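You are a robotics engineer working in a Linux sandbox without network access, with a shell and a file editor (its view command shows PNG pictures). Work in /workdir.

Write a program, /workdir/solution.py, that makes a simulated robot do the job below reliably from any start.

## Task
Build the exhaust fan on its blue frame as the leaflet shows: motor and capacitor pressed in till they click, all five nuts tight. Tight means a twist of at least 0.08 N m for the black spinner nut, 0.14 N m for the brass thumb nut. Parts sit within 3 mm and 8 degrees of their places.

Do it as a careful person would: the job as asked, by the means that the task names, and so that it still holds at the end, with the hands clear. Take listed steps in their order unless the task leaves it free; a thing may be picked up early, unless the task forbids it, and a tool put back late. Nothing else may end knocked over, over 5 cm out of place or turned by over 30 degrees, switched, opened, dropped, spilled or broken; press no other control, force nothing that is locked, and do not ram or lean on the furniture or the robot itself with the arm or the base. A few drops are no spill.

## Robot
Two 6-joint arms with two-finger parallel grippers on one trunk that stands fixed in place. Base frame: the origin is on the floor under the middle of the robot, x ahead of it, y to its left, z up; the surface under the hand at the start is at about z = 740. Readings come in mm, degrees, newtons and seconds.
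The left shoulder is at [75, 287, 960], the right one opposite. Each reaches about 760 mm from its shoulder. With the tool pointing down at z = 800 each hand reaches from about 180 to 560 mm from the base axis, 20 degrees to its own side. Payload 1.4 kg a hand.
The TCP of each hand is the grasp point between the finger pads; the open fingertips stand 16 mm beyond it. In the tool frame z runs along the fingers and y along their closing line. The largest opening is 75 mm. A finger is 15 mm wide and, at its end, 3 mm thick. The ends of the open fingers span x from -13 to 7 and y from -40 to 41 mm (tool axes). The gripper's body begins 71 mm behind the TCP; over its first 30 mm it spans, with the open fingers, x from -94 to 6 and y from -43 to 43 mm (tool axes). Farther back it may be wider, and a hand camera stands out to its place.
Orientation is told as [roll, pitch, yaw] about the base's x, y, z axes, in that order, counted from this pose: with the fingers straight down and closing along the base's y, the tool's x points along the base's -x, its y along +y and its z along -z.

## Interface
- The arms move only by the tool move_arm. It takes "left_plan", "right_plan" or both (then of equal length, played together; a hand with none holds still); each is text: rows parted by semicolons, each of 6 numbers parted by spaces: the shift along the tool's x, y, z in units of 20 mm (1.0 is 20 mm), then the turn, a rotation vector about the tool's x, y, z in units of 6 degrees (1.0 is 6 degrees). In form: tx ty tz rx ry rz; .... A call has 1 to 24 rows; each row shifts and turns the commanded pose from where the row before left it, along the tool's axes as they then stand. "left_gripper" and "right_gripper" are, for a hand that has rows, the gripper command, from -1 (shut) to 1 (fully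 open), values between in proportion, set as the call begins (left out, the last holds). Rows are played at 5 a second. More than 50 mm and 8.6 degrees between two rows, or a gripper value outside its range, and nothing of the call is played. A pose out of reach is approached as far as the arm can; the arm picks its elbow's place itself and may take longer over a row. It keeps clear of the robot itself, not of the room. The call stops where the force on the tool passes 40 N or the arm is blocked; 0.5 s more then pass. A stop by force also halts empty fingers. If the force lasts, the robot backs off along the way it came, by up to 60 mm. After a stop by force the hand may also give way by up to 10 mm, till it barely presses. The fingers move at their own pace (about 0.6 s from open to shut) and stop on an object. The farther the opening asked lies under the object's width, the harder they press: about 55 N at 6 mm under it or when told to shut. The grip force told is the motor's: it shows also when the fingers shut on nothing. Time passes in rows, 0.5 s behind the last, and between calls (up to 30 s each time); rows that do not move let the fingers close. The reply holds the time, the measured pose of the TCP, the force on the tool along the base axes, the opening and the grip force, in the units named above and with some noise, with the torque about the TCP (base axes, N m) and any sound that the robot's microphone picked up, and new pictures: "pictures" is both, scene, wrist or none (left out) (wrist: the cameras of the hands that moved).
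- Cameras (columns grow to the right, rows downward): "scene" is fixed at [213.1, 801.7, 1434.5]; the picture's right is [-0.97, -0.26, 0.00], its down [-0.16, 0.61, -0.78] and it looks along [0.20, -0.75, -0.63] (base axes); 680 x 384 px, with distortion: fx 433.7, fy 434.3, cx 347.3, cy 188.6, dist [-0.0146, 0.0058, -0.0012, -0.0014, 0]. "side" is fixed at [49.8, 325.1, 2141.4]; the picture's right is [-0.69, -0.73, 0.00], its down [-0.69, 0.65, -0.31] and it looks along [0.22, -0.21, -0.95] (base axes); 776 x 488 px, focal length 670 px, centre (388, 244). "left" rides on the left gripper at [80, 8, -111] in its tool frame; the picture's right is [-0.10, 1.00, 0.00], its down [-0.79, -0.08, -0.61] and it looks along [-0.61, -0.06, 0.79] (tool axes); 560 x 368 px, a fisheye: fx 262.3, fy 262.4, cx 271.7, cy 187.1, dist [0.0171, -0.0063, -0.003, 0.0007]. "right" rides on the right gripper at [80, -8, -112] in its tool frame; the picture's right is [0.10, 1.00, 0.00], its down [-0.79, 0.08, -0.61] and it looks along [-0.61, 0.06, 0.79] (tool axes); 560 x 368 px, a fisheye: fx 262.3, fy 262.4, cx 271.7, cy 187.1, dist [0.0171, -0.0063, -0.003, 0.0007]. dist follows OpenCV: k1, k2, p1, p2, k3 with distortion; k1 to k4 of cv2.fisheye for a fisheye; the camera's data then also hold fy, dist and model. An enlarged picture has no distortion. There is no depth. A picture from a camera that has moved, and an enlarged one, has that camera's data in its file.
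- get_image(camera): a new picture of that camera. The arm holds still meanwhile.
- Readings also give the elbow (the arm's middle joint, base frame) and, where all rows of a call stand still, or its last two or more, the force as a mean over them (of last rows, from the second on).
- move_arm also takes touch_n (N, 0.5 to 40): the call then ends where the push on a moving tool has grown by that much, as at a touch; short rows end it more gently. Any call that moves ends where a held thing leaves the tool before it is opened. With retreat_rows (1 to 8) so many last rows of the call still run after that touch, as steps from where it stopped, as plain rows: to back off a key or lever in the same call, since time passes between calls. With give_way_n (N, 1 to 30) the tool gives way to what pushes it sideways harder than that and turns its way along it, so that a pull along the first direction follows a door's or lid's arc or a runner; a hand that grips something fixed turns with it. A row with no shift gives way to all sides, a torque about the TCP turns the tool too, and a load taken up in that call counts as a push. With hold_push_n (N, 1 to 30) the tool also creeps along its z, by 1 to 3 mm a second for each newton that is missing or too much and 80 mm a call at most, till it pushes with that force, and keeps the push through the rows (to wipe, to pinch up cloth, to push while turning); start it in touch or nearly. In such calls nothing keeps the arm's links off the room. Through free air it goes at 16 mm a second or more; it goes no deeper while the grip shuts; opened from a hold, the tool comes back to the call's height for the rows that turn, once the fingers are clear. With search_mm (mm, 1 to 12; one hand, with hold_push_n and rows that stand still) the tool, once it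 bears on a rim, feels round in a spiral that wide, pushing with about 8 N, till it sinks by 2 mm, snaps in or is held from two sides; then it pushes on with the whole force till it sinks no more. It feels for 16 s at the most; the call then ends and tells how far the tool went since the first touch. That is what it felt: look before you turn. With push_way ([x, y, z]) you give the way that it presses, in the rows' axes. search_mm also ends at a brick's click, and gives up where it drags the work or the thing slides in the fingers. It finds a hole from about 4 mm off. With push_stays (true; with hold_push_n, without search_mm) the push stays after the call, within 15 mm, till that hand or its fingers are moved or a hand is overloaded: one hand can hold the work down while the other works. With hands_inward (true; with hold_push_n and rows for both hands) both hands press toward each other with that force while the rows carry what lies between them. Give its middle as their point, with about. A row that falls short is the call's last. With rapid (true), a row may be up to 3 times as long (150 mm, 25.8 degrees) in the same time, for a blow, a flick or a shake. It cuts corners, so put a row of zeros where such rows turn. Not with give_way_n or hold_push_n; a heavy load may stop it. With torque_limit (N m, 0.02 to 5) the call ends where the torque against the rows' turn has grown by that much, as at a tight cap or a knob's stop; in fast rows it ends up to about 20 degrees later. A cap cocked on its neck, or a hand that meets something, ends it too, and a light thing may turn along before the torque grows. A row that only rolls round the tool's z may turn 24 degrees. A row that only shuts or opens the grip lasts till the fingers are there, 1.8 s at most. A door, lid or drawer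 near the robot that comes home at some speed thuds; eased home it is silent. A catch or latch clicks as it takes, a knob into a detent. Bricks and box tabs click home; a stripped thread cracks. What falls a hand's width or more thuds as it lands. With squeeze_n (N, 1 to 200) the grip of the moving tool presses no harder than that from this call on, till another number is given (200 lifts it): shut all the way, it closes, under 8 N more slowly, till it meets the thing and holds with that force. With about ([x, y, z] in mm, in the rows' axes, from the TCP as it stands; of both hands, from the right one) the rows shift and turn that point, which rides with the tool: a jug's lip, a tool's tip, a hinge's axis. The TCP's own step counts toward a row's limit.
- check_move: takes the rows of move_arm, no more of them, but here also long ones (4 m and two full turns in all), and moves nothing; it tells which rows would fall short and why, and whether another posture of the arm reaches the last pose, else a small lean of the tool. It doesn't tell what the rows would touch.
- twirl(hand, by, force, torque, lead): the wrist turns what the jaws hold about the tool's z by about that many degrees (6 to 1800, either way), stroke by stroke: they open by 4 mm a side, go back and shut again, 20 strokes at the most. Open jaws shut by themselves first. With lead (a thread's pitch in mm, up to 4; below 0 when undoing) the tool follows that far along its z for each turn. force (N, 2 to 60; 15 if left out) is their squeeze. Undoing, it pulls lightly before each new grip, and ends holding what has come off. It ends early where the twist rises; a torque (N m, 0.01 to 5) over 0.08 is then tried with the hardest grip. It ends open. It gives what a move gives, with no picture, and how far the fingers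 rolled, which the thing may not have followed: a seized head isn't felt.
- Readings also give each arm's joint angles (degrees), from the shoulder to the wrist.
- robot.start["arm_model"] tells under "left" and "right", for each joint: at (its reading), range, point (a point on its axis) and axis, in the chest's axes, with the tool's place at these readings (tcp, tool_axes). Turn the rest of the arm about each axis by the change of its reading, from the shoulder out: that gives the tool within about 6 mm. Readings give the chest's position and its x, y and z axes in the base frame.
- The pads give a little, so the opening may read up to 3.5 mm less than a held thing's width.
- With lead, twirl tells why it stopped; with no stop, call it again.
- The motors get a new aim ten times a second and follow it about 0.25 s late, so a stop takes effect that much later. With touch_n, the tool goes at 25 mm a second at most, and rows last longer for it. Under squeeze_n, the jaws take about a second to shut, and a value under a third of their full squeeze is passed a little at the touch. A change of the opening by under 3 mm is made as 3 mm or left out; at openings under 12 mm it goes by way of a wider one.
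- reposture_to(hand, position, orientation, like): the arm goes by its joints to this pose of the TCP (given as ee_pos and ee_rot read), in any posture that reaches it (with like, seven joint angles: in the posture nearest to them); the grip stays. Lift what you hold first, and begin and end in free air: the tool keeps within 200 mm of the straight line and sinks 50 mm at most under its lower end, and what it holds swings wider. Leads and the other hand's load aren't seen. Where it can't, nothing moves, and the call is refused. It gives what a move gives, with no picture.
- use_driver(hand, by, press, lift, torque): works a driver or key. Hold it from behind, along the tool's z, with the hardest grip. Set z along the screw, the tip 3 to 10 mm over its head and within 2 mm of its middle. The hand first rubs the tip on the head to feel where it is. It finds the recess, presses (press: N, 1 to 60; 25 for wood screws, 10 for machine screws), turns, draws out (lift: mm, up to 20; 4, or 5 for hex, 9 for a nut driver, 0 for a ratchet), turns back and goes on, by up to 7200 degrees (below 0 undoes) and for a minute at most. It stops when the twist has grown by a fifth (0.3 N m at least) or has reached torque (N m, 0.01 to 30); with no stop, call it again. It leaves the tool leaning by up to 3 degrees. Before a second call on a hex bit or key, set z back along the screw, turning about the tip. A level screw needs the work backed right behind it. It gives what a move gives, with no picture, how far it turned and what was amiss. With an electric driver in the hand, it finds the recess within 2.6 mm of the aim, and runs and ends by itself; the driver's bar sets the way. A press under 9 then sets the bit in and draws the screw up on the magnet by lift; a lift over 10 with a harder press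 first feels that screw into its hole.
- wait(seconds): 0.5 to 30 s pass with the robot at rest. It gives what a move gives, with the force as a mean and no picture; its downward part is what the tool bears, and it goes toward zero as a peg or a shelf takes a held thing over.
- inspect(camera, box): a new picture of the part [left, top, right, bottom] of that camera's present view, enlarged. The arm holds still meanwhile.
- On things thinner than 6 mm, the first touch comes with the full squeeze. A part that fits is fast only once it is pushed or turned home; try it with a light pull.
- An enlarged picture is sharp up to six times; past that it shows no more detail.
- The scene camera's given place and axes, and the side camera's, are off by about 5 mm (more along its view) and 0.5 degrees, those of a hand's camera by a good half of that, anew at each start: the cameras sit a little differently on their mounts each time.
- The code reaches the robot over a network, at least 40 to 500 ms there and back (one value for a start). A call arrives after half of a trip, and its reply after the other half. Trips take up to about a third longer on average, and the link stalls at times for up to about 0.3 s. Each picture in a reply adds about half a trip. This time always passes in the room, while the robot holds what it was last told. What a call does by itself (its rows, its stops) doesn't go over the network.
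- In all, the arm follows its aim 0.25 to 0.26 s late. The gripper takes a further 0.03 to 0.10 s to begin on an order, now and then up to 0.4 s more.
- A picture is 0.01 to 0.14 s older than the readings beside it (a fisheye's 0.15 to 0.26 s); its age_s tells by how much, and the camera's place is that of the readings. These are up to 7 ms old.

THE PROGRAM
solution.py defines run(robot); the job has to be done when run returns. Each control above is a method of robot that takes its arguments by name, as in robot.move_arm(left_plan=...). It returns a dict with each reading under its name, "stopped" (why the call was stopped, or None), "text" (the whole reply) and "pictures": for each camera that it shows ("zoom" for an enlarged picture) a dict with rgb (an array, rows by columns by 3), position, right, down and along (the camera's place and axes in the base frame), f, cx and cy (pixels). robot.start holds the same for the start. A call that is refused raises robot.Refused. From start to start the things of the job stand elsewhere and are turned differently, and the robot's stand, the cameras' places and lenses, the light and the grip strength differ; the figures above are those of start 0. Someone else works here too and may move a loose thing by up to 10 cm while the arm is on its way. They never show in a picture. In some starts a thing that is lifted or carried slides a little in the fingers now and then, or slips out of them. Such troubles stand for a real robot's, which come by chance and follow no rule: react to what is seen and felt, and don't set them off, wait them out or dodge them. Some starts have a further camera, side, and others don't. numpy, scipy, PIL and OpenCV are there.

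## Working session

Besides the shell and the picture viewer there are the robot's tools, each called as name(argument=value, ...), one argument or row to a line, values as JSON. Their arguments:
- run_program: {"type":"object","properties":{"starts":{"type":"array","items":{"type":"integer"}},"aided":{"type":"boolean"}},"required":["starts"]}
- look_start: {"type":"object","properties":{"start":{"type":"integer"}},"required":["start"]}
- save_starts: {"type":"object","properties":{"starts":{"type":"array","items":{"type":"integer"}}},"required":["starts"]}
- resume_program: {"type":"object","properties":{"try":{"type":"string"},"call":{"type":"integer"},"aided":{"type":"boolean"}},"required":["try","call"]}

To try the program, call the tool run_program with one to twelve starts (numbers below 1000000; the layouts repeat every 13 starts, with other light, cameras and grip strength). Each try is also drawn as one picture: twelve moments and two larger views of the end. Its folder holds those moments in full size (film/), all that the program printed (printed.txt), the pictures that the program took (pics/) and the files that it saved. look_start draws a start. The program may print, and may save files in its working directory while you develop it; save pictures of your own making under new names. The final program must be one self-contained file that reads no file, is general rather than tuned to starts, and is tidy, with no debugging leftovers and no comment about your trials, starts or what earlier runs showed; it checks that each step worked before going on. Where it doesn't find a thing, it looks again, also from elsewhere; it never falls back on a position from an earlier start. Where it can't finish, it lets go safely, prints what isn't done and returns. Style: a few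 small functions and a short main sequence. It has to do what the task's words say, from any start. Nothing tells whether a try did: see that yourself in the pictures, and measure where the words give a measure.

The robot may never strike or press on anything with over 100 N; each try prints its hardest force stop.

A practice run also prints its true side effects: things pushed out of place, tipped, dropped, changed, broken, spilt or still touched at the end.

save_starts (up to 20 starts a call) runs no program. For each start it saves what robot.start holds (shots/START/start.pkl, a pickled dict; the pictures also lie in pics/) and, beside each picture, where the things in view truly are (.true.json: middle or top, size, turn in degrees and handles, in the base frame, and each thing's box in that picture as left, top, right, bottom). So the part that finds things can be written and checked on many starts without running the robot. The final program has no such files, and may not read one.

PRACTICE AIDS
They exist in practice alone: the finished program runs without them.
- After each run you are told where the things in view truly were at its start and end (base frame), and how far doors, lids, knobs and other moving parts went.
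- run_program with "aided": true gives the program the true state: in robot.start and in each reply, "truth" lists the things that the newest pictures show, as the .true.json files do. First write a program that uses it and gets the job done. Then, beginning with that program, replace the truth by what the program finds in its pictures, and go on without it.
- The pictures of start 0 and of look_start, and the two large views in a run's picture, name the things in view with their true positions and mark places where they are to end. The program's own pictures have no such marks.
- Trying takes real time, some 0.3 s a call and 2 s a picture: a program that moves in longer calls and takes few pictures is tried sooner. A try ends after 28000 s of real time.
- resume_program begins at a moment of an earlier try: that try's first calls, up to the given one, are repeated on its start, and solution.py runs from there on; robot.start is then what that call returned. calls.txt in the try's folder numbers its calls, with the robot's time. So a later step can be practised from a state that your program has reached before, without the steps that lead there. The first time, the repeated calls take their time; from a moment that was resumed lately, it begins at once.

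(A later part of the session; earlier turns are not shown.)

```bash
cd /workdir && cat src/75_bench.py src/78_plan.py src/80_survey.py
```

```text
# ---------------------------------------------------------------- what stands on the table

CELL, CORNER, CELLS = 2.0, np.array([0.0, -700.0]), (450, 700)
MARGINS = (1, 3, 5, 10)  # in cells


def cells_of(points):
    cells = np.clip(((points[..., :2] - CORNER) / CELL).round().astype(int), 0, np.array(CELLS) - 1)
    return cells[..., 0], cells[..., 1]


def depth_in(mask):
    return cv2.distanceTransform(mask.astype(np.uint8), cv2.DIST_L2, 5)


def disc(radius):
    return cv2.getStructuringElement(cv2.MORPH_ELLIPSE, (2 * int(radius) + 1,) * 2)


GROUND = np.stack([*(np.indices(CELLS) * CELL + CORNER[:, None, None]), np.full(CELLS, TABLE)], -1)
ROBOT_HEIGHTS = np.select([GROUND[..., 0] < 100, GROUND[..., 0] < 170], [1240, 852], TABLE)  # its posts and its deck


class Bench:
    """The hands, the frame, the board and the parts, as last seen."""

    def __init__(self, hands):
        self.hands, self.frame, self.board, self.parts = hands, Part(FRAME, None), None, []
        self.stations = []  # the sightings from which the hands are calibrated
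        self.site = None  # where the frame is to stand
        self.votes = np.zeros(CELLS, int)  # how much more often each cell was seen to be the table's top than not

    @property
    def bare(self):
        return self.votes > 0

    @property
    def things(self):
        return [self.frame] + self.parts + ([self.board] if self.board else [])

    @property
    def built(self):
        return [part for part in self.parts if part.seat is not None]

    def loose(self, kind):
        return [part for part in self.parts if part.kind is kind and part.seat is None]

    def built_in(self, kind):
        return next((part for part in self.built if part.kind is kind), None)

    def put(self, thing, place):
        thing.place = place
        for part in self.built if thing is self.frame else []:
            part.place = place @ part.seat

    def heights(self, *without):
        """A map of how high the things stand. Where the table ends at the back, the leaflet leans."""
        leaflet = np.minimum(1.5 * CELL * depth_in(~self.bare), 250) * (GROUND[..., 0] > 570)
        heights = (ROBOT_HEIGHTS + leaflet).astype(np.float32)
        for thing in self.things:
            if thing not in without and thing.held is None:
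                points = carry(thing.place, thing.shape.fine_points).astype(np.float32)
                np.maximum.at(heights, cells_of(points), points[:, 2])
        return heights

    def reliefs(self, *without):
        """The map of heights, with the things grown by each of the margins."""
        heights = self.heights(*without)
        return [cv2.dilate(heights, disc(margin)) for margin in MARGINS]

    def floor(self, point):
        on_board = self.board and BOARD.shape.distance(carry(inverse(self.board.place), [[*point[:2], TABLE + 4]]))[0] < 0
        return TABLE + (8 if on_board else 0)

    def grounded(self, thing):
        """The thing's pose, put right in height so that it rests on what is under it."""
        return raised(thing.place, self.floor(thing.middle) - thing.points[:, 2].min())

    def blockers(self, *without):
        return [(thing.shape, thing.place) for thing in self.things
                if thing not in without and thing.held is None and thing.kind is not BOARD]

    def room(self, *without):
        """A map of how far it is to the nearest thing, step or edge."""
        heights = self.heights(*without)
        return sum(depth_in(self.bare & (abs(heights - level) < 1)) for level in (TABLE, TABLE + 8)) * CELL


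# ---------------------------------------------------------------- choosing grips and routes

FINGERTIP = 16.3
SPINS = np.arange(0, 360, 10)
NEVER = 1e6


@dataclass
class Grips:
    """Ways to hold a kind of part: one row for each style, one column for each spin about the part's axis."""
    tools: np.ndarray  # the tool's poses in the part's axes
    widths: np.ndarray
    leans: np.ndarray  # of the fingers from the part's axis
    costs: np.ndarray


@dataclass
class Plan:
    hand: Hand
    part: Part
    choice: tuple  # the style and the spin of the grip
    goal: np.ndarray  # where the part is to go
    final: bool

    @property
    def grip(self):
        return grips_for(self.part.kind).tools[self.choice]

    @property
    def width(self):
        return grips_for(self.part.kind).widths[self.choice[0]]

    @property
    def opening(self):
        return opening_for(self.part.kind, self.width)


def opening_for(kind, width):
    return min(FULLY_OPEN, width + 2 * kind.room)


@cache
def finger_points(opening):
    tip, root = (Shape(Block(piece)) for piece in (FINGER_TIP, FINGER_ROOT))
    points = np.vstack([tip.points, root.points[::3]]) + [0, opening / 2, 0]
    return np.vstack([points, points * [1, -1, 1]])


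BODY_POINTS = np.vstack([point for shape in (PALM, CAMERA) for point in (shape.skin(19), shape.points[::40])])


def spread(tools, points):
    """The points of a hand at each of a stack of tool poses."""
    return points @ tools[:, :3, :3].transpose(0, 2, 1) + tools[:, None, :3, 3]


@cache
def grips_for(kind):
    def pinch(z, overreach, axes):
        return pose((0, kind.pinch_aside, z), axes) @ pose((0, 0, overreach - FINGERTIP))

    most = 150 if len(kind.tilts) > 1 else 50
    styles = [(pinch(z, overreach, tool_axes(0, lean)), kind.width, lean, rank + abs(lean) / 25)
              for rank, (z, overreach) in enumerate(kind.pinches) for lean in range(-most, most + 1, 5)]
    length = 2 * kind.shape.middle[2]
    if 90 in kind.tilts and length < 60:
        styles += [(pinch(length / 2, 5, turn(x=way) @ FINGERS_DOWN), length, 90, 6) for way in (90, -90)]
    tools = np.array([[spun(spin) @ style[0] for spin in SPINS] for style in styles])
    widths, leans, costs = (np.array(column, float) for column in list(zip(*styles))[1:])
    costs = np.repeat(costs[:, None], len(SPINS), 1)
    period = kind.symmetry // 10 or 1
    for row, width in enumerate(widths):
        fingers = finger_points(opening_for(kind, width))
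        gaps = [kind.shape.distance(spread(tools[row, :period], points).reshape(-1, 3)).reshape(period, -1).min(1)
                for points in (fingers[fingers[:, 2] > -5], fingers[fingers[:, 2] <= -5], BODY_POINTS)]
        clear = (gaps[0] > 1) & (gaps[1] > 3) & (gaps[2] > 9)
        costs[row] += np.tile(np.where(clear, 0, NEVER), len(SPINS) // period)
    if kind.pinch_aside:
        costs[:, SPINS % 90 != 0] = NEVER
    return Grips(tools, widths, leans, costs)


def grip_costs(hand, kind, place, reliefs, rise=40):
    """What each grip costs for a part at a place, when the hand comes down from the given rise."""
    grips = grips_for(kind)
    tools = place @ grips.tools
    rows, columns = np.nonzero((grips.costs < NEVER) & (tools[..., 2, 2] < -0.52) & (abs(tools[..., 2, 1]) < 0.66))
    tools = tools[rows, columns]
    slack = np.minimum(hand.slack(tools), hand.slack(pose(rise * UP) @ tools))
    costs = np.full(grips.costs.shape, NEVER)
    for width in set(grips.widths):
        chosen = (slack > 4) & (grips.widths[rows] == width)
        fingers, body = (spread(tools[chosen], points) for points in (finger_points(opening_for(kind, width)), BODY_POINTS))
        at_fingers, at_body = cells_of(fingers), cells_of(body)
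        tight = [(fingers[..., 2] - relief[at_fingers]).min(1) < 1.4 for relief in reliefs]
        tight += [(body[..., 2] - relief[at_body]).min(1) < gap for relief, gap in zip(reliefs[2:], (3, 12))]
        costs[rows[chosen], columns[chosen]] = np.dot([NEVER, 6, 2, 0.7, NEVER, 3], tight) + np.maximum(
            30 - slack[chosen], 0) ** 2 / 100
    return costs + grips.costs + 8 * abs((place @ grips.tools)[..., 2, 1])


def lying(place):
    """The rotation of a part laid down with its top toward x."""
    over = place[:3, :3] if abs(place[2, 2]) < 0.7 else turn(y=90)
    return turn(z=-bearing(over[:, 2])) @ over


def resting(kind, spot, rotation):
    return pose(spot - UP * (kind.shape.points @ rotation[2]).min(), rotation) @ pose(-kind.shape.middle * [0, 0, rotation[2, 2] < 0.7])


def free_spots(bench, part, keep_clear=None):
    """Some places, well apart, where the part could be set down."""
    room = bench.room(part) * (1 if keep_clear is None else ~keep_clear(GROUND))
    room = depth_in(room > 0) * CELL - part.shape.reach
    room[(abs(GROUND[..., 1]) > 330) | (GROUND[..., 0] > 600)] = 0
    spots = []
    for x, y in itertools.product((280, 400, 500), (-240, -120, 0, 120, 240)):
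        scores = np.minimum(room, 35) - 0.2 * norm(GROUND[..., :2] - (x, y), 2) - NEVER * (room < 8)
        spot = GROUND.reshape(-1, 3)[scores.argmax()].copy()
        if scores.max() > -NEVER / 2 and all(norm(spot[:2] - other[:2]) > 60 for other in spots):
            spots.append(np.r_[spot[:2], bench.floor(spot)])
    return spots


def cheapest(starts, ends, symmetry):
    """The best grip for going from one table of costs to another: its cost, hand, style, spin and further spin."""
    shifts = range(0, len(SPINS), symmetry // 10 or 1)
    total = starts + np.min([np.roll(ends, -shift, -1) for shift in shifts], 0)
    hand, style, spin = np.unravel_index(total.argmin(), total.shape)
    shift = min(shifts, key=lambda shift: ends[hand, style, (spin + shift) % len(SPINS)])
    return total.min(), hand, style, spin, shift


def plan_move(bench, part, goals, symmetry, rise=40, dislike=lambda hand, tools: 0, keep_clear=None):
    """The first move of the best route that takes the part to one of the goals, by way of free spots if need be.
    dislike gives further costs for the tool's poses at a goal."""
    kind, reliefs, grips = part.kind, bench.reliefs(part), grips_for(part.kind)

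    def costs_at(place, rise=40):
        return np.array([grip_costs(hand, kind, place, reliefs, rise) for hand in bench.hands])

    def options(start, targets):
        for place, ends, freedom, rest in targets:
            cost, *choice = cheapest(start, ends, freedom)
            yield cost + rest, place, rest == 0, choice

    def best(start, targets):
        return min(options(start, targets), key=lambda option: option[0])

    targets = [(goal, costs_at(goal, rise) + [dislike(hand, goal @ grips.tools) + 0 * grips.costs for hand in bench.hands],
                symmetry, 0) for goal in goals]
    here = costs_at(bench.grounded(part) if part.seat is None else part.place)
    if best(here, targets)[0] > 12:
        spots = free_spots(bench, part, keep_clear)
        stages = [[resting(kind, spot, np.eye(3)) for spot in spots]]
        if part.tilt > 20:
            stages.append([resting(kind, spot, turn(z=yaw) @ lying(part.place)) for spot in spots for yaw in range(0, 360, 30)])
        for stage, freedom in zip(stages, (0, kind.symmetry)):
            tables = [(place, costs_at(place)) for place in stage]
            onward = [(place, table, freedom, 8 + best(table, targets)[0]) for place, table in tables]
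            targets += sorted(onward, key=lambda target: target[3])[:16]
    cost, place, final, (hand, style, spin, shift) = best(here, targets)
    if cost >= NEVER:
        raise Trouble("no grip takes the %s to its place" % kind.name)
    return Plan(bench.hands[hand], part, (style, spin), place @ spun(SPINS[shift]), final)


def plan_unloading(bench, plan):
    """The plan with a free spot for its goal, where the part is to rest the way it did before."""
    part, reliefs = plan.part, bench.reliefs(plan.part)
    goals = [resting(part.kind, spot, turn(z=yaw) @ part.place[:3, :3])
             for spot in free_spots(bench, part) for yaw in range(0, 360, 30)]
    goal = min([bench.grounded(part)] + goals, key=lambda goal: grip_costs(plan.hand, part.kind, goal, reliefs)[plan.choice])
    return replace(plan, goal=goal, final=False)


# ---------------------------------------------------------------- finding the parts

SURVEY_SPOTS = [(320, 280), (570, 250), (540, 30), (310, 30), (330, -130), (290, -310), (470, -300), (650, -290), (570, -120)]
SURVEY_LOOKS = [(330, 0, 0), (290, 50, 15), (400, -50, 0)]
LIKELY, SURE = 0.42, 0.62
SEED_COLOURS = [("white",), ("blue",), ("red",), ("grey", "black"), ("yellow",)]


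@dataclass
class Find:
    part: Part
    mark: float
    eye: np.ndarray


def around(points, reach):
    return np.vstack([points + reach * way for way in np.r_[np.eye(3), -np.eye(3)]])


def table_pixels(view):
    """The pixels that show the table's top or things that lie on it."""
    _, labels, stats, _ = cv2.connectedComponentsWithStats(view.colours["wood"].astype(np.uint8), connectivity=4)
    wood = view.colours["wood"] & (stats[labels, cv2.CC_STAT_AREA] > 1500)
    return depth_in(depth_in(~np.pad(wood, 80)) < 70)[80:-80, 80:-80] > 72


def note_bare(bench, view, table):
    near = (norm(GROUND - view.eye, 2) < 520) & ((GROUND - view.eye) @ view.camera[:3, 2] > 0.5 * norm(GROUND - view.eye, 2))
    points = GROUND[near & (ROBOT_HEIGHTS == TABLE)]
    points = points[view.shows(points)]
    points = points[~view.blocked(points, 3)]
    columns, rows = view.pixels(points).round().astype(int).T
    bench.votes[cells_of(points)] += np.where(table[rows, columns], 1, -1)


def patches(view, mask):
    """The near patches of a mask that no known thing accounts for: for each a point behind it, and its size."""
    mask = np.zeros(mask.shape, np.uint8)
    mask[rows, columns] = ~view.blocked(ground_points(view, np.c_[columns, rows], TABLE), 3)
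    for pixels in blobs(cv2.morphologyEx(mask, cv2.MORPH_OPEN, disc(2))):
        centre, radius = cv2.minEnclosingCircle(pixels.astype(np.float32))
        point = ground_points(view, (pixels.mean(0) + centre) / 2, TABLE)[0]
        if norm(point - view.eye) < 470 and abs(point[1]) < 520 and view.shows(point[None], min(radius, 25))[0]:
            yield point, (2 * radius + 1) / view.scale(point)


def clash(a, b):
    return norm(a.middle - b.middle) < 14 or min(
        one.shape.distance(carry(inverse(one.place), [other.middle]))[0] for one, other in ((a, b), (b, a))) < 2


def best_of(bench, finds, least):
    """The best marked finds that don't overlap, and no more of a kind than there are."""
    chosen = []
    for find in sorted(finds, key=lambda find: -find.mark):
        parts = bench.built + [other.part for other in chosen]
        if (find.mark > least and sum(part.kind is find.part.kind for part in parts) < find.part.kind.count
                and not any(clash(part, find.part) for part in parts)):
            chosen.append(find)
    return chosen


def lacking(bench):
    return [kind for kind in LOOSE_KINDS if sum(part.kind is kind for part in bench.parts) < kind.count]


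def wood_around(view, part):
    """How much of the ground in sight right round a part is wood."""
    outline = cv2.convexHull(view.pixels(part.points).astype(np.int32))
    away = depth_in(cv2.fillConvexPoly(np.ones(view.size[::-1], np.uint8), outline, 0)) / view.scale(part.middle)
    pixels = np.argwhere((away > 3) & (away < 7))[::9, ::-1]
    pixels = pixels[~view.blocked(ground_points(view, pixels, TABLE), 2)] if len(pixels) else pixels
    return np.mean(np.r_[view.colours["wood"][pixels[:, 1], pixels[:, 0]], 1])


def identify(bench, hand, kinds, point):
    """Tries each of the kinds on what lies before a point of the table."""
    reach = max(kind.shape.reach for kind in kinds)
    view = hand.zoom(around(point[None], 1.25 * reach + 30))
    view.blockers += bench.blockers()
    for kind in kinds:
        floor = bench.floor(point) if bench.board or kind is not SPACER else TABLE + 8
        guesses = list(resting_poses(kind, view, view.pixels(point)[0], floor))
        place, mark = examine(kind, view, guesses, 9 + kind.shape.reach / 2.5)
        if mark > LIKELY and Part(kind, place).tilt > 20:  # any straight edge looks a little like a lying part
            mark *= np.clip(2 * wood_around(view, Part(kind, place)) - 0.5, 0.4, 0.85 if kind is SPACER else 1)
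        if mark > LIKELY:
            yield Find(Part(kind, place), mark, view.eye)


def scan(bench, hand, finds):
    """Examines the coloured patches in view that may be parts not yet surely found."""
    view = hand.wide_view()
    view.blockers += bench.blockers()
    table = table_pixels(view)
    note_bare(bench, view, table)
    for colours in SEED_COLOURS:
        view.blockers = hand.view_blockers() + bench.blockers()
        for point, size in patches(view, table & np.any([view.colours[colour] for colour in colours], 0)):
            view.blockers = bench.blockers()
            kinds = [kind for kind in lacking(bench) if kind.colour in colours and kind.patch[0] < size < kind.patch[1]]
            if kinds and not view.blocked(point[None], 1)[0]:
                finds += identify(bench, hand, kinds, point)
                bench.parts = bench.built + [find.part for find in best_of(bench, finds, SURE)]


def make_way(bench, hand):
    for other in bench.hands:
        if other is not hand:
            park(other)


def look_with_nearer_hand(bench, point, *how):
    hand = bench.hands[0 if point[1] > 0 else 1]
    make_way(bench, hand)
    look(hand, (*point[:2], TABLE), *how)
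    return hand


def find_board(bench):
    """Fits the board on whose pegs the spacers come."""
    feet = np.array([part.place[:3, 3] for part in bench.loose(SPACER)]).reshape(-1, 3)
    if not bench.board and not len(feet):
        return
    guess = bench.board.place if bench.board else pose(np.r_[np.median(feet, 0)[:2] - (45, 0), TABLE])
    hand = look_with_nearer_hand(bench, guess[:3, 3], 330)
    view = hand.zoom(around(carry(guess, BOARD.shape.points[::7]), 30))
    view.blockers += bench.blockers()
    bench.board = Part(BOARD, refit(BOARD, guess, [view], 45, 21, [10, 10, 1, 0.3, 0.3, 6])[0])


def survey(bench):
    """Finds all loose parts anew; what is missing after one round is sought from other sides."""
    finds = []
    for how in SURVEY_LOOKS:
        bench.parts = bench.built + [find.part for find in best_of(bench, finds, SURE)]
        for spot in SURVEY_SPOTS:
            if lacking(bench) or not bench.board:
                scan(bench, look_with_nearer_hand(bench, spot, *how), finds)
        bench.parts = bench.built + [find.part for find in best_of(bench, finds, LIKELY)]
        if not lacking(bench):
            break
    find_board(bench)
    for find in best_of(bench, finds, LIKELY):
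        part, ray = find.part, find.eye - find.part.middle
        part.place = moved(part.place, ray / ray[2] * (bench.floor(part.middle) - part.points[:, 2].min()))
        if part.middle[0] > 500:  # the leaflet is not where a part lies
            bench.votes[norm(GROUND[..., :2] - part.middle[:2], 2) < min(part.shape.reach, 50) + 15] = 9
```

```bash
cd /workdir && cat src/82_handle.py src/86_install.py
```

```text
# ---------------------------------------------------------------- picking up and setting down

def picture_of(bench, hand, points, *without):
    view = hand.zoom(points)
    view.blockers += bench.blockers(*without)
    return view


def sight(bench, hand, thing, reach):
    """Looks at a thing from where the hand is, and notes its pose. Tells if it is there."""
    view = picture_of(bench, hand, around(thing.points[::5], reach), thing)
    place, mark = None, 0
    for height in (0, -5, 5):
        if mark < 0.55:
            found = examine(thing.kind, view, [raised(bench.grounded(thing), height)], reach)
            place, mark = found if found[1] > mark else (place, mark)
    if mark > 0.35:
        bench.put(thing, place)
    return mark > 0.35


def sight_load(hand, view):
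    """Notes how the held part sits between the fingers; it may have slid or swung. Tells how well it showed."""
    part, tool = hand.load, hand.tool
    view = copy(view)
    view.blockers = hand_shapes(tool, hand.opening)
    doubt, axes = [2, 1, 2, 1.5, 3, 1.5], tool[:3, :3]
    place, share = fit_well(part.shape, tool @ part.held, view, doubt, 14, axes)
    if share < 0.55:
        ray = unit(hand.mount[:3, 3] * [-1, 0, -1])
        guesses = [tool @ pose(depth * ray, turn(y=swing)) @ part.held
                   for depth in range(-8, 21, 4) for swing in range(-36, 37, 6)]
        for guess in slide(part.shape, guesses, view, 18, ways=view.camera[:3, :2].T)[:5]:
            other, other_share = fit_well(part.shape, guess, view, doubt, 9, axes)
            if other_share > share + 0.05 and abs(change_to(other, place)[:3] @ axes[:, 1]) < 4:
                place, share = other, other_share
    if share > 0.35:
        part.held = inverse(tool) @ place
    return share


def load_points(hand):
    return around(carry(hand.tool @ hand.load.held, hand.load.shape.points[::5]), 10)


def way_out(tool):
    """The direction that is as nearly upward as the fingers can go without moving sideways."""
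    return unit(UP - tool[2, 1] * tool[:3, 1])


def backed_off(tool, distance):
    return moved(tool, distance * way_out(tool))


def standing_off(bench, hand, tool, opening):
    """The pose backed off so far that the fingers meet nothing when the arm arrives a little wide of it."""
    relief = bench.reliefs()[2]
    for distance in range(40, 140, 5):
        fingers = carry(backed_off(tool, distance), finger_points(opening))
        if (fingers[:, 2] - relief[cells_of(fingers)]).min() > 14:
            break
    return within_reach(hand, backed_off(tool, distance))


def grasp(plan, place):
    """Comes down from just above the part, and shuts the fingers on it."""
    hand, part, tool = plan.hand, plan.part, place @ plan.grip
    hand.sink_to(tool, 1.2, way_out(tool))
    held = inverse(hand.tool) @ place
    held[1, 3] = inverse(plan.grip)[1, 3]
    hand.stay(opening=0)
    hand.stay()
    hand.load, hand.plan, part.held = part, plan, held
    if not hand.holds():
        raise Trouble("the fingers missed the %s" % part.kind.name)


def pick(bench, plan):
    """Takes the part. Tells if it did: one that lies otherwise than planned needs a new plan."""
    hand, part, planned = plan.hand, plan.part, plan.part.place
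    above = standing_off(bench, hand, planned @ plan.grip, plan.opening)
    travel(hand, above, opening=plan.opening)
    for within, reach in ((3, 20), (1.5, 5)):
        hand.settle(above, within)
        if not sight(bench, hand, part, reach):
            raise Trouble("the %s is not where it was" % part.kind.name)
        above = backed_off(part.place @ plan.grip, 17)
        if abs(change_to(part.place, planned)).max() > 12 or hand.slack(above) < 3:
            return False
    grasp(plan, part.place)
    hand.shift(40 * UP, 10)
    hand.check_load()
    return True


def let_go(bench, hand):
    hand.relax()
    part, hand.load = hand.load, None
    bench.put(part, hand.tool @ part.held if part.seat is None else bench.frame.place @ part.seat)
    part.held = None
    hand.stay(opening=hand.plan.opening)


def set_down(bench, plan):
    hand, part = plan.hand, plan.part
    travel(hand, raised(plan.goal, 35) @ inverse(part.held))
    sight_load(hand, hand.zoom(load_points(hand)))
    hand.sink_to(raised(plan.goal, 5) @ inverse(part.held), 2)
    hand.shift(-14 * UP, 3, touch_n=5)
    hand.check_load()
    let_go(bench, hand)
    bench.put(part, plan.goal)
    hand.move(standing_off(bench, hand, hand.tool, plan.opening), 10)
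    if not sight(bench, hand, part, 10):
        raise Trouble("the %s did not stay where it was put" % part.kind.name)


def fetch(bench, part, goals, symmetry, **wishes):
    """Gets the part into a hand that can take it to one of the goals, setting it down on the way if need be."""
    for _ in range(7):
        plan = plan_move(bench, part, goals, symmetry, **wishes)
        make_way(bench, plan.hand)
        if pick(bench, plan):
            if plan.final:
                return plan
            set_down(bench, plan)
    raise Trouble("the %s could not be brought into reach" % part.kind.name)


# ---------------------------------------------------------------- bringing the frame within reach

def stud_points(frame):
    return carry(frame, [(*stud, 0) for stud in STUDS])


def covers(frame, points, margin):
    return abs(carry(inverse(frame), points)[..., :2]).max(-1) < 80 + margin


def choose_site(bench):
    """A place for the frame at which a hand can stand upright over every stud, with little in the way."""
    light = [part for part in bench.parts if part.kind not in (DUCT, GUARD, SPACER)]
    room, inland = (depth_in(mask) * CELL for mask in (bench.heights(bench.frame, *light) == TABLE, bench.bare))
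    plate = np.array(list(itertools.product(np.linspace(-80, 80, 17), np.linspace(-80, 80, 17), [0])))
    outlines = [part.points[::10] for part in light]

    def cost(site):
        far = {side: norm((stud_points(site) - SHOULDER[side])[:, :2], 1) for side in SHOULDER}
        strain = {side: np.maximum(far[side] - 400, 0) ** 2 / 1000 + NEVER * (far[side] > 450) for side in far}
        gap, footing = room[cells_of(carry(site, plate))].min(), inland[cells_of(stud_points(site))].min()
        if gap < 8 or footing < 8:
            return NEVER
        return (np.minimum(strain["right"], strain["left"] + 2).sum() + sum(max(far[side].mean() - 450, 0) for side in far) / 10
                + max(25 - gap, 0) / 4 + max(45 - footing, 0) ** 2 / 100 + max(260 - stud_points(site)[:, 0].min(), 0) / 12
                + sum(2 * covers(site, outline, 12).any() for outline in outlines))

    sites = [pose((x, y, TABLE), turn(z=yaw)) for x in range(260, 421, 5) for y in range(-200, 201, 10)
             for yaw in range(0, 90, 15)]
    site = min(sites, key=cost)
    if cost(site) >= NEVER:
        raise Trouble("there is no room to work on the frame")
    return site


def bring_frame(bench):
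    site = choose_site(bench)

    def in_the_way(points):
        return covers(site, points, 25) | covers(bench.frame.place, points, 10)

    for part in bench.parts:
        if covers(site, part.points, 12).any():
            rotation = np.eye(3) if part.tilt < 20 else part.place[:3, :3]
            spots = [resting(part.kind, spot, rotation) for spot in free_spots(bench, part, in_the_way)]
            set_down(bench, fetch(bench, part, spots, 0, keep_clear=in_the_way))
    plan = fetch(bench, bench.frame, [site], 90)
    set_down(bench, plan)
    bench.site = plan.goal


# ---------------------------------------------------------------- building parts in

@dataclass(eq=False)
class Step:
    kind: Kind
    seat: np.ndarray  # the part's pose in the frame's axes
    entry: float  # how far above its seat the part meets the rim or the tips that guide it
    guides: list  # where that happens, in the frame's axes
    leeway: float  # how far aside it still finds its way in
    snaps: bool = False
    screws: bool = False

    @property
    def stall(self):
        """How far above its seat a light push leaves the part."""
        return self.entry - LEAD_IN if self.screws else 4 * self.snaps


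def on_shaft(kind, z, leeway, **rest):
    return Step(kind, pose(z * UP), SHAFT_TOP - z, [(0, 0, SHAFT_TOP)], leeway, **rest)


def on_studs(kind, z, studs, leeway, face=0.0, **rest):
    tips = [(*stud, STUD_TOP) for stud in studs]
    return Step(kind, pose((*np.mean(studs, 0), z)), STUD_TOP - z - face, tips, leeway, **rest)


STEPS = [Step(MOTOR, pose(5 * UP), 15.5, [(0, 0, 20.5), (0, -30, 20.5)], 2, snaps=True),
         Step(CAPACITOR, pose((*SMALL_CUP, 5)), 13.5, [(*SMALL_CUP, 18.5)], 1.7, snaps=True),
         on_shaft(COLLAR, 44, 2), on_shaft(ROTOR, 56, 1.8), on_shaft(SPINNER, 86, 1.1, screws=True),
         *(on_studs(SPACER, 5, [stud], 1.8) for stud in STUDS),
         on_studs(DUCT, 51, STUDS, 1.4, face=30), on_studs(GUARD, 84, STUDS, 1.2),
         *(on_studs(NUT, 87, [stud], 1.1, screws=True) for stud in STUDS)]
LEAD_IN = 5.0  # how far a nut drops over the tip of its thread
WIND_UP = np.array([0.5, 0, 0, 0, -1.1, 1.4])  # the joints that a descent hardly moves start it from this far aside
TRIALS = [(0, 0, 0), (0, 0, 0), (1, 0, 0), (-1, 0, 0), (0, 1, 0.5), (0, -1, -0.5), (0, 0, 0), (0, 0, 0.7), (0, 0, -0.7),
          (1.8, 0, 0), (-1.8, 0, 0), (0, 0, 0)]  # aside from where the camera sees the place: along x, along y, about z


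def over_seat(bench, hand, seat, height):
    """The tool pose that has the held part so high above its seat."""
    return bench.frame.place @ raised(seat, height) @ inverse(hand.load.held)


def height_over(bench, hand, seat):
    hand.check_load()
    return (inverse(bench.frame.place @ seat) @ hand.tool @ hand.load.held)[2, 3]


def refit(kind, guess, views, reach, swing, doubt):
    """Fits a big upright thing that may have been shifted by reach and turned by swing."""
    def slid(place, reach, swing, step):
        guesses = [place @ spun(yaw) for yaw in np.arange(-swing, swing + 0.1, step)]
        return slide(kind.shape, guesses, views[0], reach, kind.colour, kind.paint)

    best = fit(kind.shape, guess, views, doubt, 12)
    for coarse in slid(guess, reach, swing, 3)[:4] if best[1] < 0.65 else []:
        for fine in slid(coarse, 6 + reach / 10, min(swing, 4.5), 1.5)[:2]:
            rough = fit(kind.shape, fine, views, 2 * np.array(doubt), 14)[0]
            best = max(best, fit(kind.shape, rough, views, doubt, 8), key=lambda result: result[1])
    return best


def follow_frame(bench, hand, views, reach=10, swing=9):
    """Notes the frame's pose; once the duct hides most of it, by way of the duct. Tells how well it showed."""
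    def unhide(*things):
        for view in views:
            view.blockers = hand.view_blockers() + bench.blockers(*things)

    frame, spinner, duct = bench.frame, bench.built_in(SPINNER), bench.built_in(DUCT)
    kind, doubt = FRAME_WITH_SPINNER if spinner else FRAME, [4, 4, 2, 0.5, 0.5, 3]
    if duct:
        unhide(frame, duct)
        place, share = refit(DUCT, duct.place, views, reach, swing, doubt)
        bench.put(frame, place @ inverse(duct.seat) if share > 0.4 else frame.place)
        unhide(frame)
        place = fit(FRAME.shape, frame.place, views, [1.5, 1.5, 0.15, 0.05, 0.05, 0.7], 9)[0]
    else:
        unhide(frame, spinner)
        if len(views[0].edges_of(FRAME.shape, frame.place)) < 90:  # too little of it shows to tell height and turn
            doubt, swing = [3, 3, 0.4, 0.15, 0.15, 0.25], 0
        place, share = refit(kind, frame.place, views, reach, swing, doubt)
    if share < 0.4:
        raise Trouble("the frame is not where it was")
    bench.put(frame, place)
    return share


def sight_work(bench, hand, step):
    """Looks at the held part and its place together, and notes the poses of both."""
    hand.check_load()
    whole = hand.zoom(bench.frame.points[::5])
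    close = hand.zoom(np.vstack([load_points(hand), around(carry(bench.frame.place, step.guides), 6)]))
    sight_load(hand, close)
    follow_frame(bench, hand, [whole, close])


def run_in(hand, tool, height, trail):
    """Comes steadily down to the pose from a height above it. Every joint is made to slide the same way each time,
    so that it trails its aim by about the same angle."""
    path = np.array([hand.joints(raised(tool, up)) for up in np.linspace(height, 0, int(height / 2.2) + 1)])
    path = np.vstack([path[0], path]) + trail
    path[:3] += np.outer([1, 1, 0.4], WIND_UP)
    hand.play(path)
    hand.check_load()


def rehearse(hand, tool, trails):
    """Runs in to a pose in free air, and adds to the list by how much the joints trailed."""
    trail = np.mean(trails[-4:], 0) if trails else joints_for(hand.side, hand.aim) - hand.angles
    run_in(hand, tool, 8, trail)
    trails.append(trail + hand.joints(tool) - hand.angles)


def lower(bench, hand, step, seat):
    """Lowers the held part along its guides. Tells if it went in as far as a light push takes it."""
    for _ in range(3):
        if not step.stall + 2 < height_over(bench, hand, seat) < step.entry - 3:
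            break
        hand.shift((step.stall - 2.5 - height_over(bench, hand, seat)) * UP, 5, touch_n=13)
    return height_over(bench, hand, seat) < step.stall + 2


def insert(bench, hand, step, seat):
    """Puts the held part onto its guides; after a miss it looks again and aims a little aside."""
    def at(gap):
        return over_seat(bench, hand, seat, step.entry + gap)

    if step.kind.pinch_aside:  # the part is so wide that it has to be held aside for a sight of the frame
        travel(hand, hover(hand, at(30) @ pose(hand.load.held[:3, 3] * [0, 1.4, 0])))
        follow_frame(bench, hand, [hand.zoom(bench.frame.points[::5])])
    travel(hand, at(28))
    sight_work(bench, hand, step)
    trails = []
    rehearse(hand, at(13), trails)
    for x, y, z in TRIALS:
        rehearse(hand, at(13), trails)
        sight_work(bench, hand, step)
        aside = np.r_[hand.tool[:2, :2] @ (x, y), 0, 0, 0, z * (len(step.guides) > 1)] * step.leeway
        run_in(hand, moved(at(-6.5) @ hand.load.held, aside) @ inverse(hand.load.held), 22, np.mean(trails[-4:], 0))
        if lower(bench, hand, step, seat):
            return
        hand.shift((step.entry + 13 - height_over(bench, hand, seat) - hand.strain[2]) * UP, 6)
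    raise Trouble("the %s does not go in" % step.kind.name)


def press_home(bench, hand, seat):
    for _ in range(10):
        if hand.clicked or hand.force[2] > 32 or hand.shift(-3 * UP, 4):
            break
    if not hand.clicked and height_over(bench, hand, seat) > 0:
        raise Trouble("the %s did not click home" % hand.load.kind.name)
```

```bash
cd /workdir && cat src/88_screw.py src/90_main.py dev/hooks.py exp/e11.py dev/sum.sh
```

```text
# ---------------------------------------------------------------- screwing a nut down

ROLL = 110  # a stroke runs from this angle before the middle of the wrist's roll to as far beyond
SNUG, TIGHT, FIRM = 0.15, 0.32, 0.25  # N m: the rise that ends a stroke; readings that show a nut to be tight
THREAD_TURNS, PITCH = 6, 1.0
NUT_IN_FINGERS = pose((0, 0, FINGERTIP + 5.5), FINGERS_DOWN)


def mid_roll(hand, place):
    """The nut's pose, spun to where the wrist that holds it is at the middle of its roll."""
    for _ in range(3):
        place = place @ spun(hand.joints(place @ inverse(hand.load.held))[5])
    return place


def rolled(hand, middle):
    return -bearing((inverse(middle) @ hand.tool @ hand.load.held)[:, 0])


def roll_pose(hand, middle, angle):
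    return middle @ spun(-angle) @ inverse(hand.load.held)


def sweep(hand, middle, start, end, speed, **options):
    """Sets the grip and rolls about the nut's axis, by speed degrees a row."""
    angles = np.linspace(start, end, int(abs(end - start) / speed) + 2)
    path = np.array([hand.joints(roll_pose(hand, middle, angle)) for angle in angles])
    rows = path[1:] + FRICTION_TRAIL * np.tanh(np.diff(path, axis=0) / 0.1)
    return hand.play([joints_for(hand.side, hand.aim), *rows], rapid=True, **options)


def swing_back(hand, place):
    """Opens the fingers and takes them back to the start of a stroke, centred on the nut. Gives the roll's middle."""
    hand.load.held = NUT_IN_FINGERS
    middle = mid_roll(hand, place)
    sweep(hand, middle, rolled(hand, middle), -ROLL, 20, opening=hand.load.kind.width + 17)
    aim = hand.aim
    hand.settle(roll_pose(hand, middle, rolled(hand, middle)), 2.5, 2)
    hand.aim = aim  # the correction then stays in the strokes that follow
    return middle


def proves_tight(hand, middle):
    """Turns on in small steps while the twist is watched; at worst the frame turns along."""
    for angle in range(-ROLL, 20 - ROLL, 4):
        sweep(hand, raised(middle, -2), angle, angle + 4, 2.1, opening=0)
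        hand.check_load()
        if hand.twist > TIGHT:
            return True
    return hand.twist > FIRM


def screw_down(bench, hand, seat, turns):
    """Turns the held nut till it is tight. While it runs freely, it leads the frame gently back to its site."""
    foot = pose((*(hand.tool @ hand.load.held)[:2, 3], (bench.frame.place @ seat)[2, 3]))
    strayed = ((bench.frame.place - bench.site) @ seat)[:2, 3]
    middle, to_go, snug = mid_roll(hand, raised(foot, turns * PITCH)), 360 * turns, False
    for _ in range(20):
        if snug and proves_tight(hand, middle):
            return
        start, free = rolled(hand, middle), to_go > 600
        snug = sweep(hand, middle, start, ROLL, 16 if free else 7, opening=0, torque_limit=SNUG)
        hand.check_load()
        to_go -= rolled(hand, middle) - start
        if free and norm(strayed) > 3:
            foot[:2, 3] -= 1.5 * unit(strayed)
            strayed -= 1.5 * unit(strayed)
        middle = swing_back(hand, raised(foot, max(to_go, 0) * PITCH / 360))
    raise Trouble("the %s does not get tight" % hand.load.kind.name)


# ---------------------------------------------------------------- one step of the leaflet

def awkwardness(bench, step, hand, tools):
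    """Costs for grips that turn the camera from the frame, and for those that cannot roll all round a nut."""
    behind = ((bench.frame.place[:3, 3] - tools[..., :3, 3]) * tools[..., :3, 0])[..., :2].sum(-1)
    stiff = (tools[..., 2, 2] > -0.999) | (hand.joints(tools)[..., 2].min(-1, keepdims=True) < JOINT_LOW[2] + 4)
    return 0.04 * np.maximum(behind + 30, 0) + NEVER * step.screws * stiff


def next_step(bench, kind):
    """Of the empty places for a kind of part, the one that is hardest to reach."""
    empty = [step for step in STEPS if step.kind is kind and all(part.step is not step for part in bench.built)]
    return max(empty, key=lambda step: min(norm((bench.frame.place @ step.seat)[:3, 3] - at) for at in SHOULDER.values()))


def put_in(bench, step):
    """Fetches a part and puts it on its guides. Gives the hand, which still holds it."""
    if not bench.loose(step.kind):
        raise Trouble("no %s was found" % step.kind.name)
    part = min(bench.loose(step.kind), key=lambda part: norm(part.middle - bench.frame.middle))
    goal = bench.frame.place @ step.seat
    plan = fetch(bench, part, [goal], step.kind.symmetry, rise=step.entry + 20, dislike=partial(awkwardness, bench, step))
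    seat, plan.hand.clicked = step.seat @ inverse(goal) @ plan.goal, False
    insert(bench, plan.hand, step, seat)
    part.seat, part.step = seat, step
    return plan.hand


def take_hold_again(bench, part):
    """Grips a part that is on its guides but not yet fast."""
    plan = plan_move(bench, part, [part.place], 360, dislike=partial(awkwardness, bench, part.step))
    hand = plan.hand
    make_way(bench, hand)
    travel(hand, raised(part.place, 45) @ plan.grip, opening=plan.opening)
    follow_frame(bench, hand, [hand.zoom(bench.frame.points[::5])])
    hand.settle(raised(part.place, 22) @ plan.grip, 1.5)
    grasp(plan, raised(part.place, part.step.stall / 2))
    return hand


def check_seat(bench, hand, part):
    """Looks whether a part sits in its place."""
    view = hand.zoom(np.vstack([around(bench.frame.points[::5], 15), part.points]))
    follow_frame(bench, hand, [view], 45, 24)
    view.blockers = hand.view_blockers() + bench.blockers(part)
    place, share = fit(part.shape, part.place, [view], [0.7, 0.7, 4, 0.5, 0.5, 2], 8)
    if share < 0.25 or abs(change_to(place, part.place)[2]) > 4:
        part.seat = part.step = None
        raise Trouble("the %s is not in its place" % part.kind.name)
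    part.done = True


def install(bench, kind):
    begun = next((part for part in bench.built if not part.done), None)
    if begun and not (begun.step.snaps or begun.step.screws):
        return check_seat(bench, look_with_nearer_hand(bench, begun.middle, 330), begun)
    hand = take_hold_again(bench, begun) if begun else put_in(bench, next_step(bench, kind))
    part, step = hand.load, hand.load.step
    if step.snaps:
        press_home(bench, hand, part.seat)
    if step.screws:
        screw_down(bench, hand, part.seat, THREAD_TURNS / 2 if begun else THREAD_TURNS)
    let_go(bench, hand)
    hand.shift(45 * UP)
    check_seat(bench, hand, part)


# ---------------------------------------------------------------- after a mishap

def free_hand(bench, hand):
    """Sets down what the hand still carries, and takes it up and aside."""
    hand.rest()
    if hand.holds() and hand.load.seat is None:
        with suppress(Trouble):
            set_down(bench, plan_unloading(bench, hand.plan))
    if hand.load:
        let_go(bench, hand)
    park(hand)


def find_frame(bench):
    """Looks for the frame round the place where it was last known to be."""
    near = bench.frame.place
    for how, hand in itertools.product(SURVEY_LOOKS, bench.hands[::1 if near[1, 3] > 0 else -1]):
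        bench.put(bench.frame, pose((*near[:2, 3], TABLE), turn(z=bearing(near[:, 0]))))
        make_way(bench, hand)
        look(hand, bench.frame.place[:3, 3], *how)
        with suppress(Trouble):
            follow_frame(bench, hand, [hand.zoom(around(bench.frame.points[::5], 90))], 120, 45)
            if follow_frame(bench, hand, [hand.zoom(around(bench.frame.points[::5], 10))]) > 0.55:
                return
    raise Trouble("the frame was not found")


def take_stock(bench):
    for hand in bench.hands:
        free_hand(bench, hand)
    if bench.stations:
        find_frame(bench)
        survey(bench)


def persevere(bench, job):
    """Does a job; after each mishap it looks at everything anew and tries again. Gives the trouble if it has to give up."""
    last = None
    for _ in range(5):
        try:
            if last:
                take_stock(bench)
            job(bench)
            return None
        except Trouble as trouble:
            last = trouble
    return last


# ---------------------------------------------------------------- the whole job

JOBS = [("finding the frame", calibrate), ("finding the parts", survey), ("bringing the frame near", bring_frame),
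        ("measuring the frame", calibrate), ("finding the parts again", survey),
        *((step.kind.name, partial(install, kind=step.kind)) for step in STEPS)]


def run(robot):
    bench = Bench([Hand(robot, side) for side in SHOULDER])
    for k, (name, job) in enumerate(JOBS):
        trouble = persevere(bench, job)
        if trouble:
            print("Stopped, because %s. Not done: %s." % (trouble, ", ".join(name for name, _ in JOBS[k:])))
            break
    else:
        print("The fan is built.")
    for hand in bench.hands:
        with suppress(Trouble):
            free_hand(bench, hand)


# ================================================================ DEV HOOKS (not in the final file)
import pickle, time, traceback, os
np.set_printoptions(precision=2, suppress=True, linewidth=220)
DEV = dict(log=[], n=0, out=None, clock=0, truth=None, t0=time.time(), pics=0, calls=0)
def say(*a):
    if DEV['out'] is None: DEV['out'] = open('dev.txt', 'w')
    DEV['out'].write('%6.1f #%d ' % (DEV['clock'], DEV['calls']) + ' '.join(str(np.round(x, 2)) if isinstance(x, (np.ndarray, float)) else str(x) for x in a) + '\n'); DEV['out'].flush()
def overlay(view, items, gamma=0.7):
    im = (255*(view.rgb[..., ::-1]/255.)**gamma).astype(np.uint8).copy()
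    for k, (shape, place) in enumerate(items):
        e = view.edges_of(shape, place)
        if len(e):
            for u in view.pixels(carry(place, e[:, :3])):
                cv2.circle(im, tuple((u*16).astype(int)), 12, [(0,255,0),(255,0,255),(0,255,255),(255,255,0)][k%4], -1, cv2.LINE_AA, 4)
    return im
def snap(view, items=(), tag=''):
    cv2.imwrite('o%04d_%s.jpg' % (DEV['calls'], tag), overlay(view, items), [1, 88])
class Spy:
    def __init__(self, robot): self._r = robot; self.start = robot.start; self.Refused = robot.Refused; DEV['truth'] = robot.start.get('truth')
    def __getattr__(self, name):
        def f(**k):
            r = getattr(self._r, name)(**k); DEV['calls'] += 1
            DEV['clock'] = r.get('clock', DEV['clock']); DEV['pics'] += len(r.get('pictures') or {})
            if r.get('truth'): DEV['truth'] = r['truth']
            DEV['log'].append((name, k, {a: b for a, b in r.items() if a != 'pictures'}, {a: {x: y for x, y in b.items() if x != 'rgb'} for a, b in (r.get('pictures') or {}).items()}))
            if r.get('stopped'): say('STOPPED', name, r['stopped'])
            return r
        return f
def truth(word):
    return [t for t in DEV['truth'] if word in t['name']]
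def extra(r):
    """The reply's text without the readings."""
    return ' | '.join(l for l in r['text'].split('\n') if not l.startswith(('left_', 'right_', 'chest', 'clock')))
def guarded(main):
    def run(robot):
        try: main(Spy(robot))
        except Exception: say(traceback.format_exc()); print(traceback.format_exc()[-120:])
        say('END pics', DEV['pics'], 'real', round(time.time()-DEV['t0']), 'cpu', round(time.process_time()))
        pickle.dump(DEV['log'], open('log.pkl', 'wb'))
    return run
KIND_WORDS = {'rotor': ROTOR, 'guard': GUARD, 'duct': DUCT, 'motor': MOTOR, 'spacer': SPACER, 'capacitor': CAPACITOR, 'spinner': SPINNER, 'thumb': NUT, 'collar': COLLAR}
ALL_KINDS = {k.name: k for k in LOOSE_KINDS + [FRAME, BOARD]}
def pp(p):
    return '[%.1f %.1f %.1f|t%.1f b%.0f y%.1f]' % (*p[:3, 3], angle_between(p[:3, 2], UP), bearing(p[:3, 2]), bearing(p[:3, 0]))
def checkpoint(bench, tag):
    def part(p): return None if p is None else (p.kind.name, dict({k: v for k, v in vars(p).items() if k != 'kind'}, step=None if p.step is None else STEPS.index(p.step)))
    hands = [dict({k: v for k, v in vars(h).items() if k not in ('robot', 'reply', 'load', 'lens', 'plan')}, lens=dict(h.lens, rgb=h.lens['rgb'].shape)) for h in bench.hands]
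    state = dict(hands=hands, frame=part(bench.frame), board=part(bench.board), parts=[part(p) for p in bench.parts], votes=bench.votes.clip(-100, 100).astype(np.int8), site=bench.site, calls=DEV['calls'], job=DEV.get('job', 0),
                 stations=[[(h.side, a, s) for h, a, s in st] for st in bench.stations],
                 reply={k: v for k, v in max((h.reply for h in bench.hands), key=lambda r: r['clock']).items() if k not in ('pictures', 'truth')})
    pickle.dump(state, open('ck_%d_%s.pkl' % (DEV['calls'], tag), 'wb')); say('CHECKPOINT', tag)
def restore(robot, state):
    def part(p): return None if p is None else Part(ALL_KINDS[p[0]], **dict(p[1], step=None if p[1].get('step') is None else STEPS[p[1]['step']]))
    hands = []
    for d in state['hands']:
        h = Hand.__new__(Hand); vars(h).update(d); h.robot = robot; h.reply = state['reply']; h.load = h.plan = None; h.at_rest = False; h.clicked = False; h.gains = d.get('gains', np.ones(3)); h.lens = dict(h.lens, rgb=np.zeros(h.lens['rgb'], np.uint8)); hands.append(h)
    bench = Bench.__new__(Bench); Bench.__init__(bench, hands); bench.frame = part(state['frame']); bench.board = part(state['board']); bench.parts = [part(p) for p in state['parts']]
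    bench.stations = [[(hands[int(s == 'right')], a, v) for s, a, v in st] for st in state.get('stations', [])]
    bench.site = state.get('site'); bench.votes = (state['votes'] if 'votes' in state else np.unpackbits(state['bare'])[:CELLS[0]*CELLS[1]].reshape(CELLS)).astype(int); DEV['calls'] = state['calls']; DEV['job'] = state.get('job', 0)
    return bench
def embedded():
    import base64, zlib
    return pickle.loads(zlib.decompress(base64.b85decode(CK))) if 'CK' in globals() else None
def traced(name, show):
    inner = globals()[name]
    def f(*a, **k):
        r = inner(*a, **k); show(r, *a, **k); return r
    globals()[name] = f
def show_plan(p, *a, **k):
    t = p.part.place @ p.grip; u = p.goal @ p.grip
    say('PLAN', p.part.kind.name, p.hand.side, 'final' if p.final else 'via', pp(p.part.place), '->', pp(p.goal), 'w', p.width, 'lean %.0f -> %.0f' % (angle_between(t[:3, 2], -UP), angle_between(u[:3, 2], -UP)), 'j', p.hand.joints(t).round(), p.hand.joints(u).round())
traced('plan_move', show_plan)
def keep_view(view, tag, **more):
    names = {id(k.shape): n for n, k in ALL_KINDS.items()}; names.update({id(PALM): 'palm', id(FINGERS[1]): 'f1', id(FINGERS[-1]): 'f-1'})
    pickle.dump(dict(png=cv2.imencode('.png', view.rgb)[1], f=view.focal, c=view.centre, fisheye=view.fisheye, camera=view.camera, blockers=[(names.get(id(s)), p) for s, p in view.blockers], **more), open('v%04d_%s.pkl' % (DEV['calls'], tag), 'wb'))
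def show_examine(r, kind, view, guesses, *a):
    say('  examine', kind.name, 'mark %.2f' % r[1], None if r[0] is None else pp(r[0]), '' if r[0] is None or len(guesses) > 1 else 'moved %s' % change_to(r[0], guesses[0]).round(1))
    if r[1] < DEV.get('keep', 0.62): keep_view(view, 'ex', kind=kind.name, guesses=guesses, args=a, result=r)
    if DEV.get('snaps', 1): snap(view, [(kind.shape, guesses[0] if r[0] is None else r[0])], kind.name.split()[0])
traced('examine', show_examine)
def show_load(r, hand, view):
    if r < DEV.get('keep', 0.62): keep_view(view, 'load', kind=hand.load.kind.name, tool=hand.tool, held=hand.load.held, opening=hand.opening, mount=hand.mount)
    if DEV.get('snaps', 1): v = copy(view); v.blockers = hand_shapes(hand.tool, hand.opening); snap(v, [(hand.load.shape, hand.tool @ hand.load.held)], 'load')
traced('sight_load', show_load)
traced('sight_load', lambda r, hand, view: say('  load share %.2f' % r, 'held', hand.load.held[:3, 3], turn_of(hand.load.held @ np.diag([-1, 1, -1, 1])), 'width', hand.opening))
traced('pick', lambda r, bench, plan: r and say('  picked', plan.part.kind.name, 'width', plan.hand.opening, 'force', plan.hand.force, 'held', plan.part.held[:3, 3], 'nominal', inverse(plan.grip)[:3, 3]))

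_sink = Hand.sink_to
def sink_traced(self, tool, *a, **k):
    n = DEV['calls']; _sink(self, tool, *a, **k); say('  sink', DEV['calls'] - n, 'left', change_to(tool, self.tool))
Hand.sink_to = sink_traced

def rel(bench, hand, seat):
    p = inverse(bench.frame.place @ seat) @ hand.tool @ hand.load.held
    return 'rel %s %s F %s strain %s w %.1f' % (p[:3, 3].round(1), turn_of(p).round(1), hand.force, hand.strain[:3].round(1), hand.opening)
def brief(*words):
    return [(t['centre'], t['yaw'], t['tilt']) for w in words for t in (truth(w) if DEV['truth'] else []) if w == 'frame' or t['centre'][2] > 765]
_lower = lower
def lower(bench, hand, step, seat):
    say('  RAN IN', step.kind.name, 'entry', step.entry, rel(bench, hand, seat)); r = _lower(bench, hand, step, seat); say('  LOWER', 'in' if r else 'MISS', rel(bench, hand, seat), 'clicked' * hand.clicked); return r
_follow = follow_frame
def follow_frame(bench, hand, views, *a):
    old = bench.frame.place
    try: r = _follow(bench, hand, views, *a)
    except Trouble:
        keep_view(views[0], 'frame', frame=old); snap(views[0], [(FRAME.shape, old)], 'lost'); raise
    say('  frame share %.2f' % r, 'moved', change_to(bench.frame.place, old).round(1), pp(bench.frame.place), brief('frame'))
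    if r < 0.55: keep_view(views[0], 'frame', frame=old)
    if DEV.get('snaps', 1):
        for k, v in enumerate(views): snap(v, [((FRAME_WITH_SPINNER if bench.built_in(SPINNER) else FRAME).shape, bench.frame.place)], 'frame%d' % k)
    return r
traced('press_home', lambda r, bench, hand, seat: say('  PRESSED', hand.clicked, rel(bench, hand, seat)))
def show_sweep(r, hand, middle, start, end, speed, **o):
    if end > start: p = inverse(middle) @ hand.tool @ hand.load.held; say('    sweep %.0f->%.0f v%.0f' % (start, rolled(hand, middle), speed), p[:3, 3].round(1), 'Tz', hand.twist, 'w', hand.opening, 'STOP' * bool(r), hand.reply.get('heard') or '')
traced('sweep', show_sweep)
traced('rehearse', lambda r, hand, tool, trails: say('  rehearse off', change_to(hand.tool, tool).round(1), 'trail', trails[-1]))

def _trouble(self, msg): Exception.__init__(self, msg); say('TROUBLE', msg, [f.name for f in traceback.extract_stack()[-9:-1] if f.name not in ('f', 'logged')]); DEV['troubles'] = DEV.get('troubles', []) + ['#%d %s' % (DEV['calls'], msg[:50])]
Trouble.__init__ = _trouble
traced('solve_errors', lambda r, hands, stations: say('  cal', len(stations[-1]), stations[-1][-1][0].side, pp(r[0]), 'miss %.1f' % r[1]))
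traced('choose_site', lambda r, bench: say('SITE', pp(r)))
traced('set_down', lambda r, bench, plan: say('  SET DOWN', plan.part.kind.name, pp(plan.part.place), 'off', change_to(plan.part.place, plan.goal).round(1)))
traced('take_stock', lambda r, bench: say('TOOK STOCK', pp(bench.frame.place) if bench.stations else '', 'lacking', [k.name for k in lacking(bench)]))
_fit = fit
def fit(shape, guess, views, doubt, *a, **k):
    r = _fit(shape, guess, views, doubt, *a, **k)
    if list(doubt[:3]) == [0.7, 0.7, 4]:
        say('  SEAT share %.2f' % r[1], change_to(r[0], guess).round(1), len(views[0].edges_of(shape, guess))); snap(views[0], [(shape, r[0])], 'seat'); keep_view(views[0], 'seat', guess=guess)
    return r
_persevere = persevere
def persevere(bench, job):
    k = DEV.get('job', 0); name = ALL_JOBS[k][0]; say('JOB', k, name)
    r = _persevere(bench, job); DEV['job'] = k + 1
    if job is survey: say('PARTS', 'lacking', [k.name for k in lacking(bench)], *['\n      %s %s' % (p.kind.name, pp(p.place)) for p in bench.things])
    if job is calibrate: say('ERRORS', *[h.errors for h in bench.hands])
    say('DONE' if r is None else 'FAILED', name, brief(name.split()[0], 'frame'))
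    if r is None: checkpoint(bench, 'j%d' % (k + 1))
    if k + 1 >= DEV.get('last', 99) or len(DEV.get('troubles', [])) > DEV.get('patience', 99): return r or 'dev stop'
    return r
ALL_JOBS = list(JOBS)
_run = run
def whole(robot):
    global Bench, Hand
    ck = embedded()
    if ck:
        bench = restore(robot, ck); JOBS[:ck['job']] = []; Bench = lambda hands: bench; Hand = lambda *a: None
    _run(robot); print(DEV.get('troubles', []))
DEV['patience']=5
run=guarded(whole)
#!/bin/bash
# usage: dev/sum.sh RUN  - the short story of a try
grep -E "PLAN|TROUBLE|FAILED|SITE|TOOK|MISS|END|Error|left the tool" /workdir/runs/$1/dev.txt | sed -E 's/ j \[.*//; s/ \[.(whole|run|persevere).*//; s/\|t[0-9.]+ b-?[0-9]+ y[-0-9.]+//g; s/ w [0-9.]+//; s/ F \[.*//; s/\.[0-9]([] ])/\1/g' | cut -c1-${2:-130}
```

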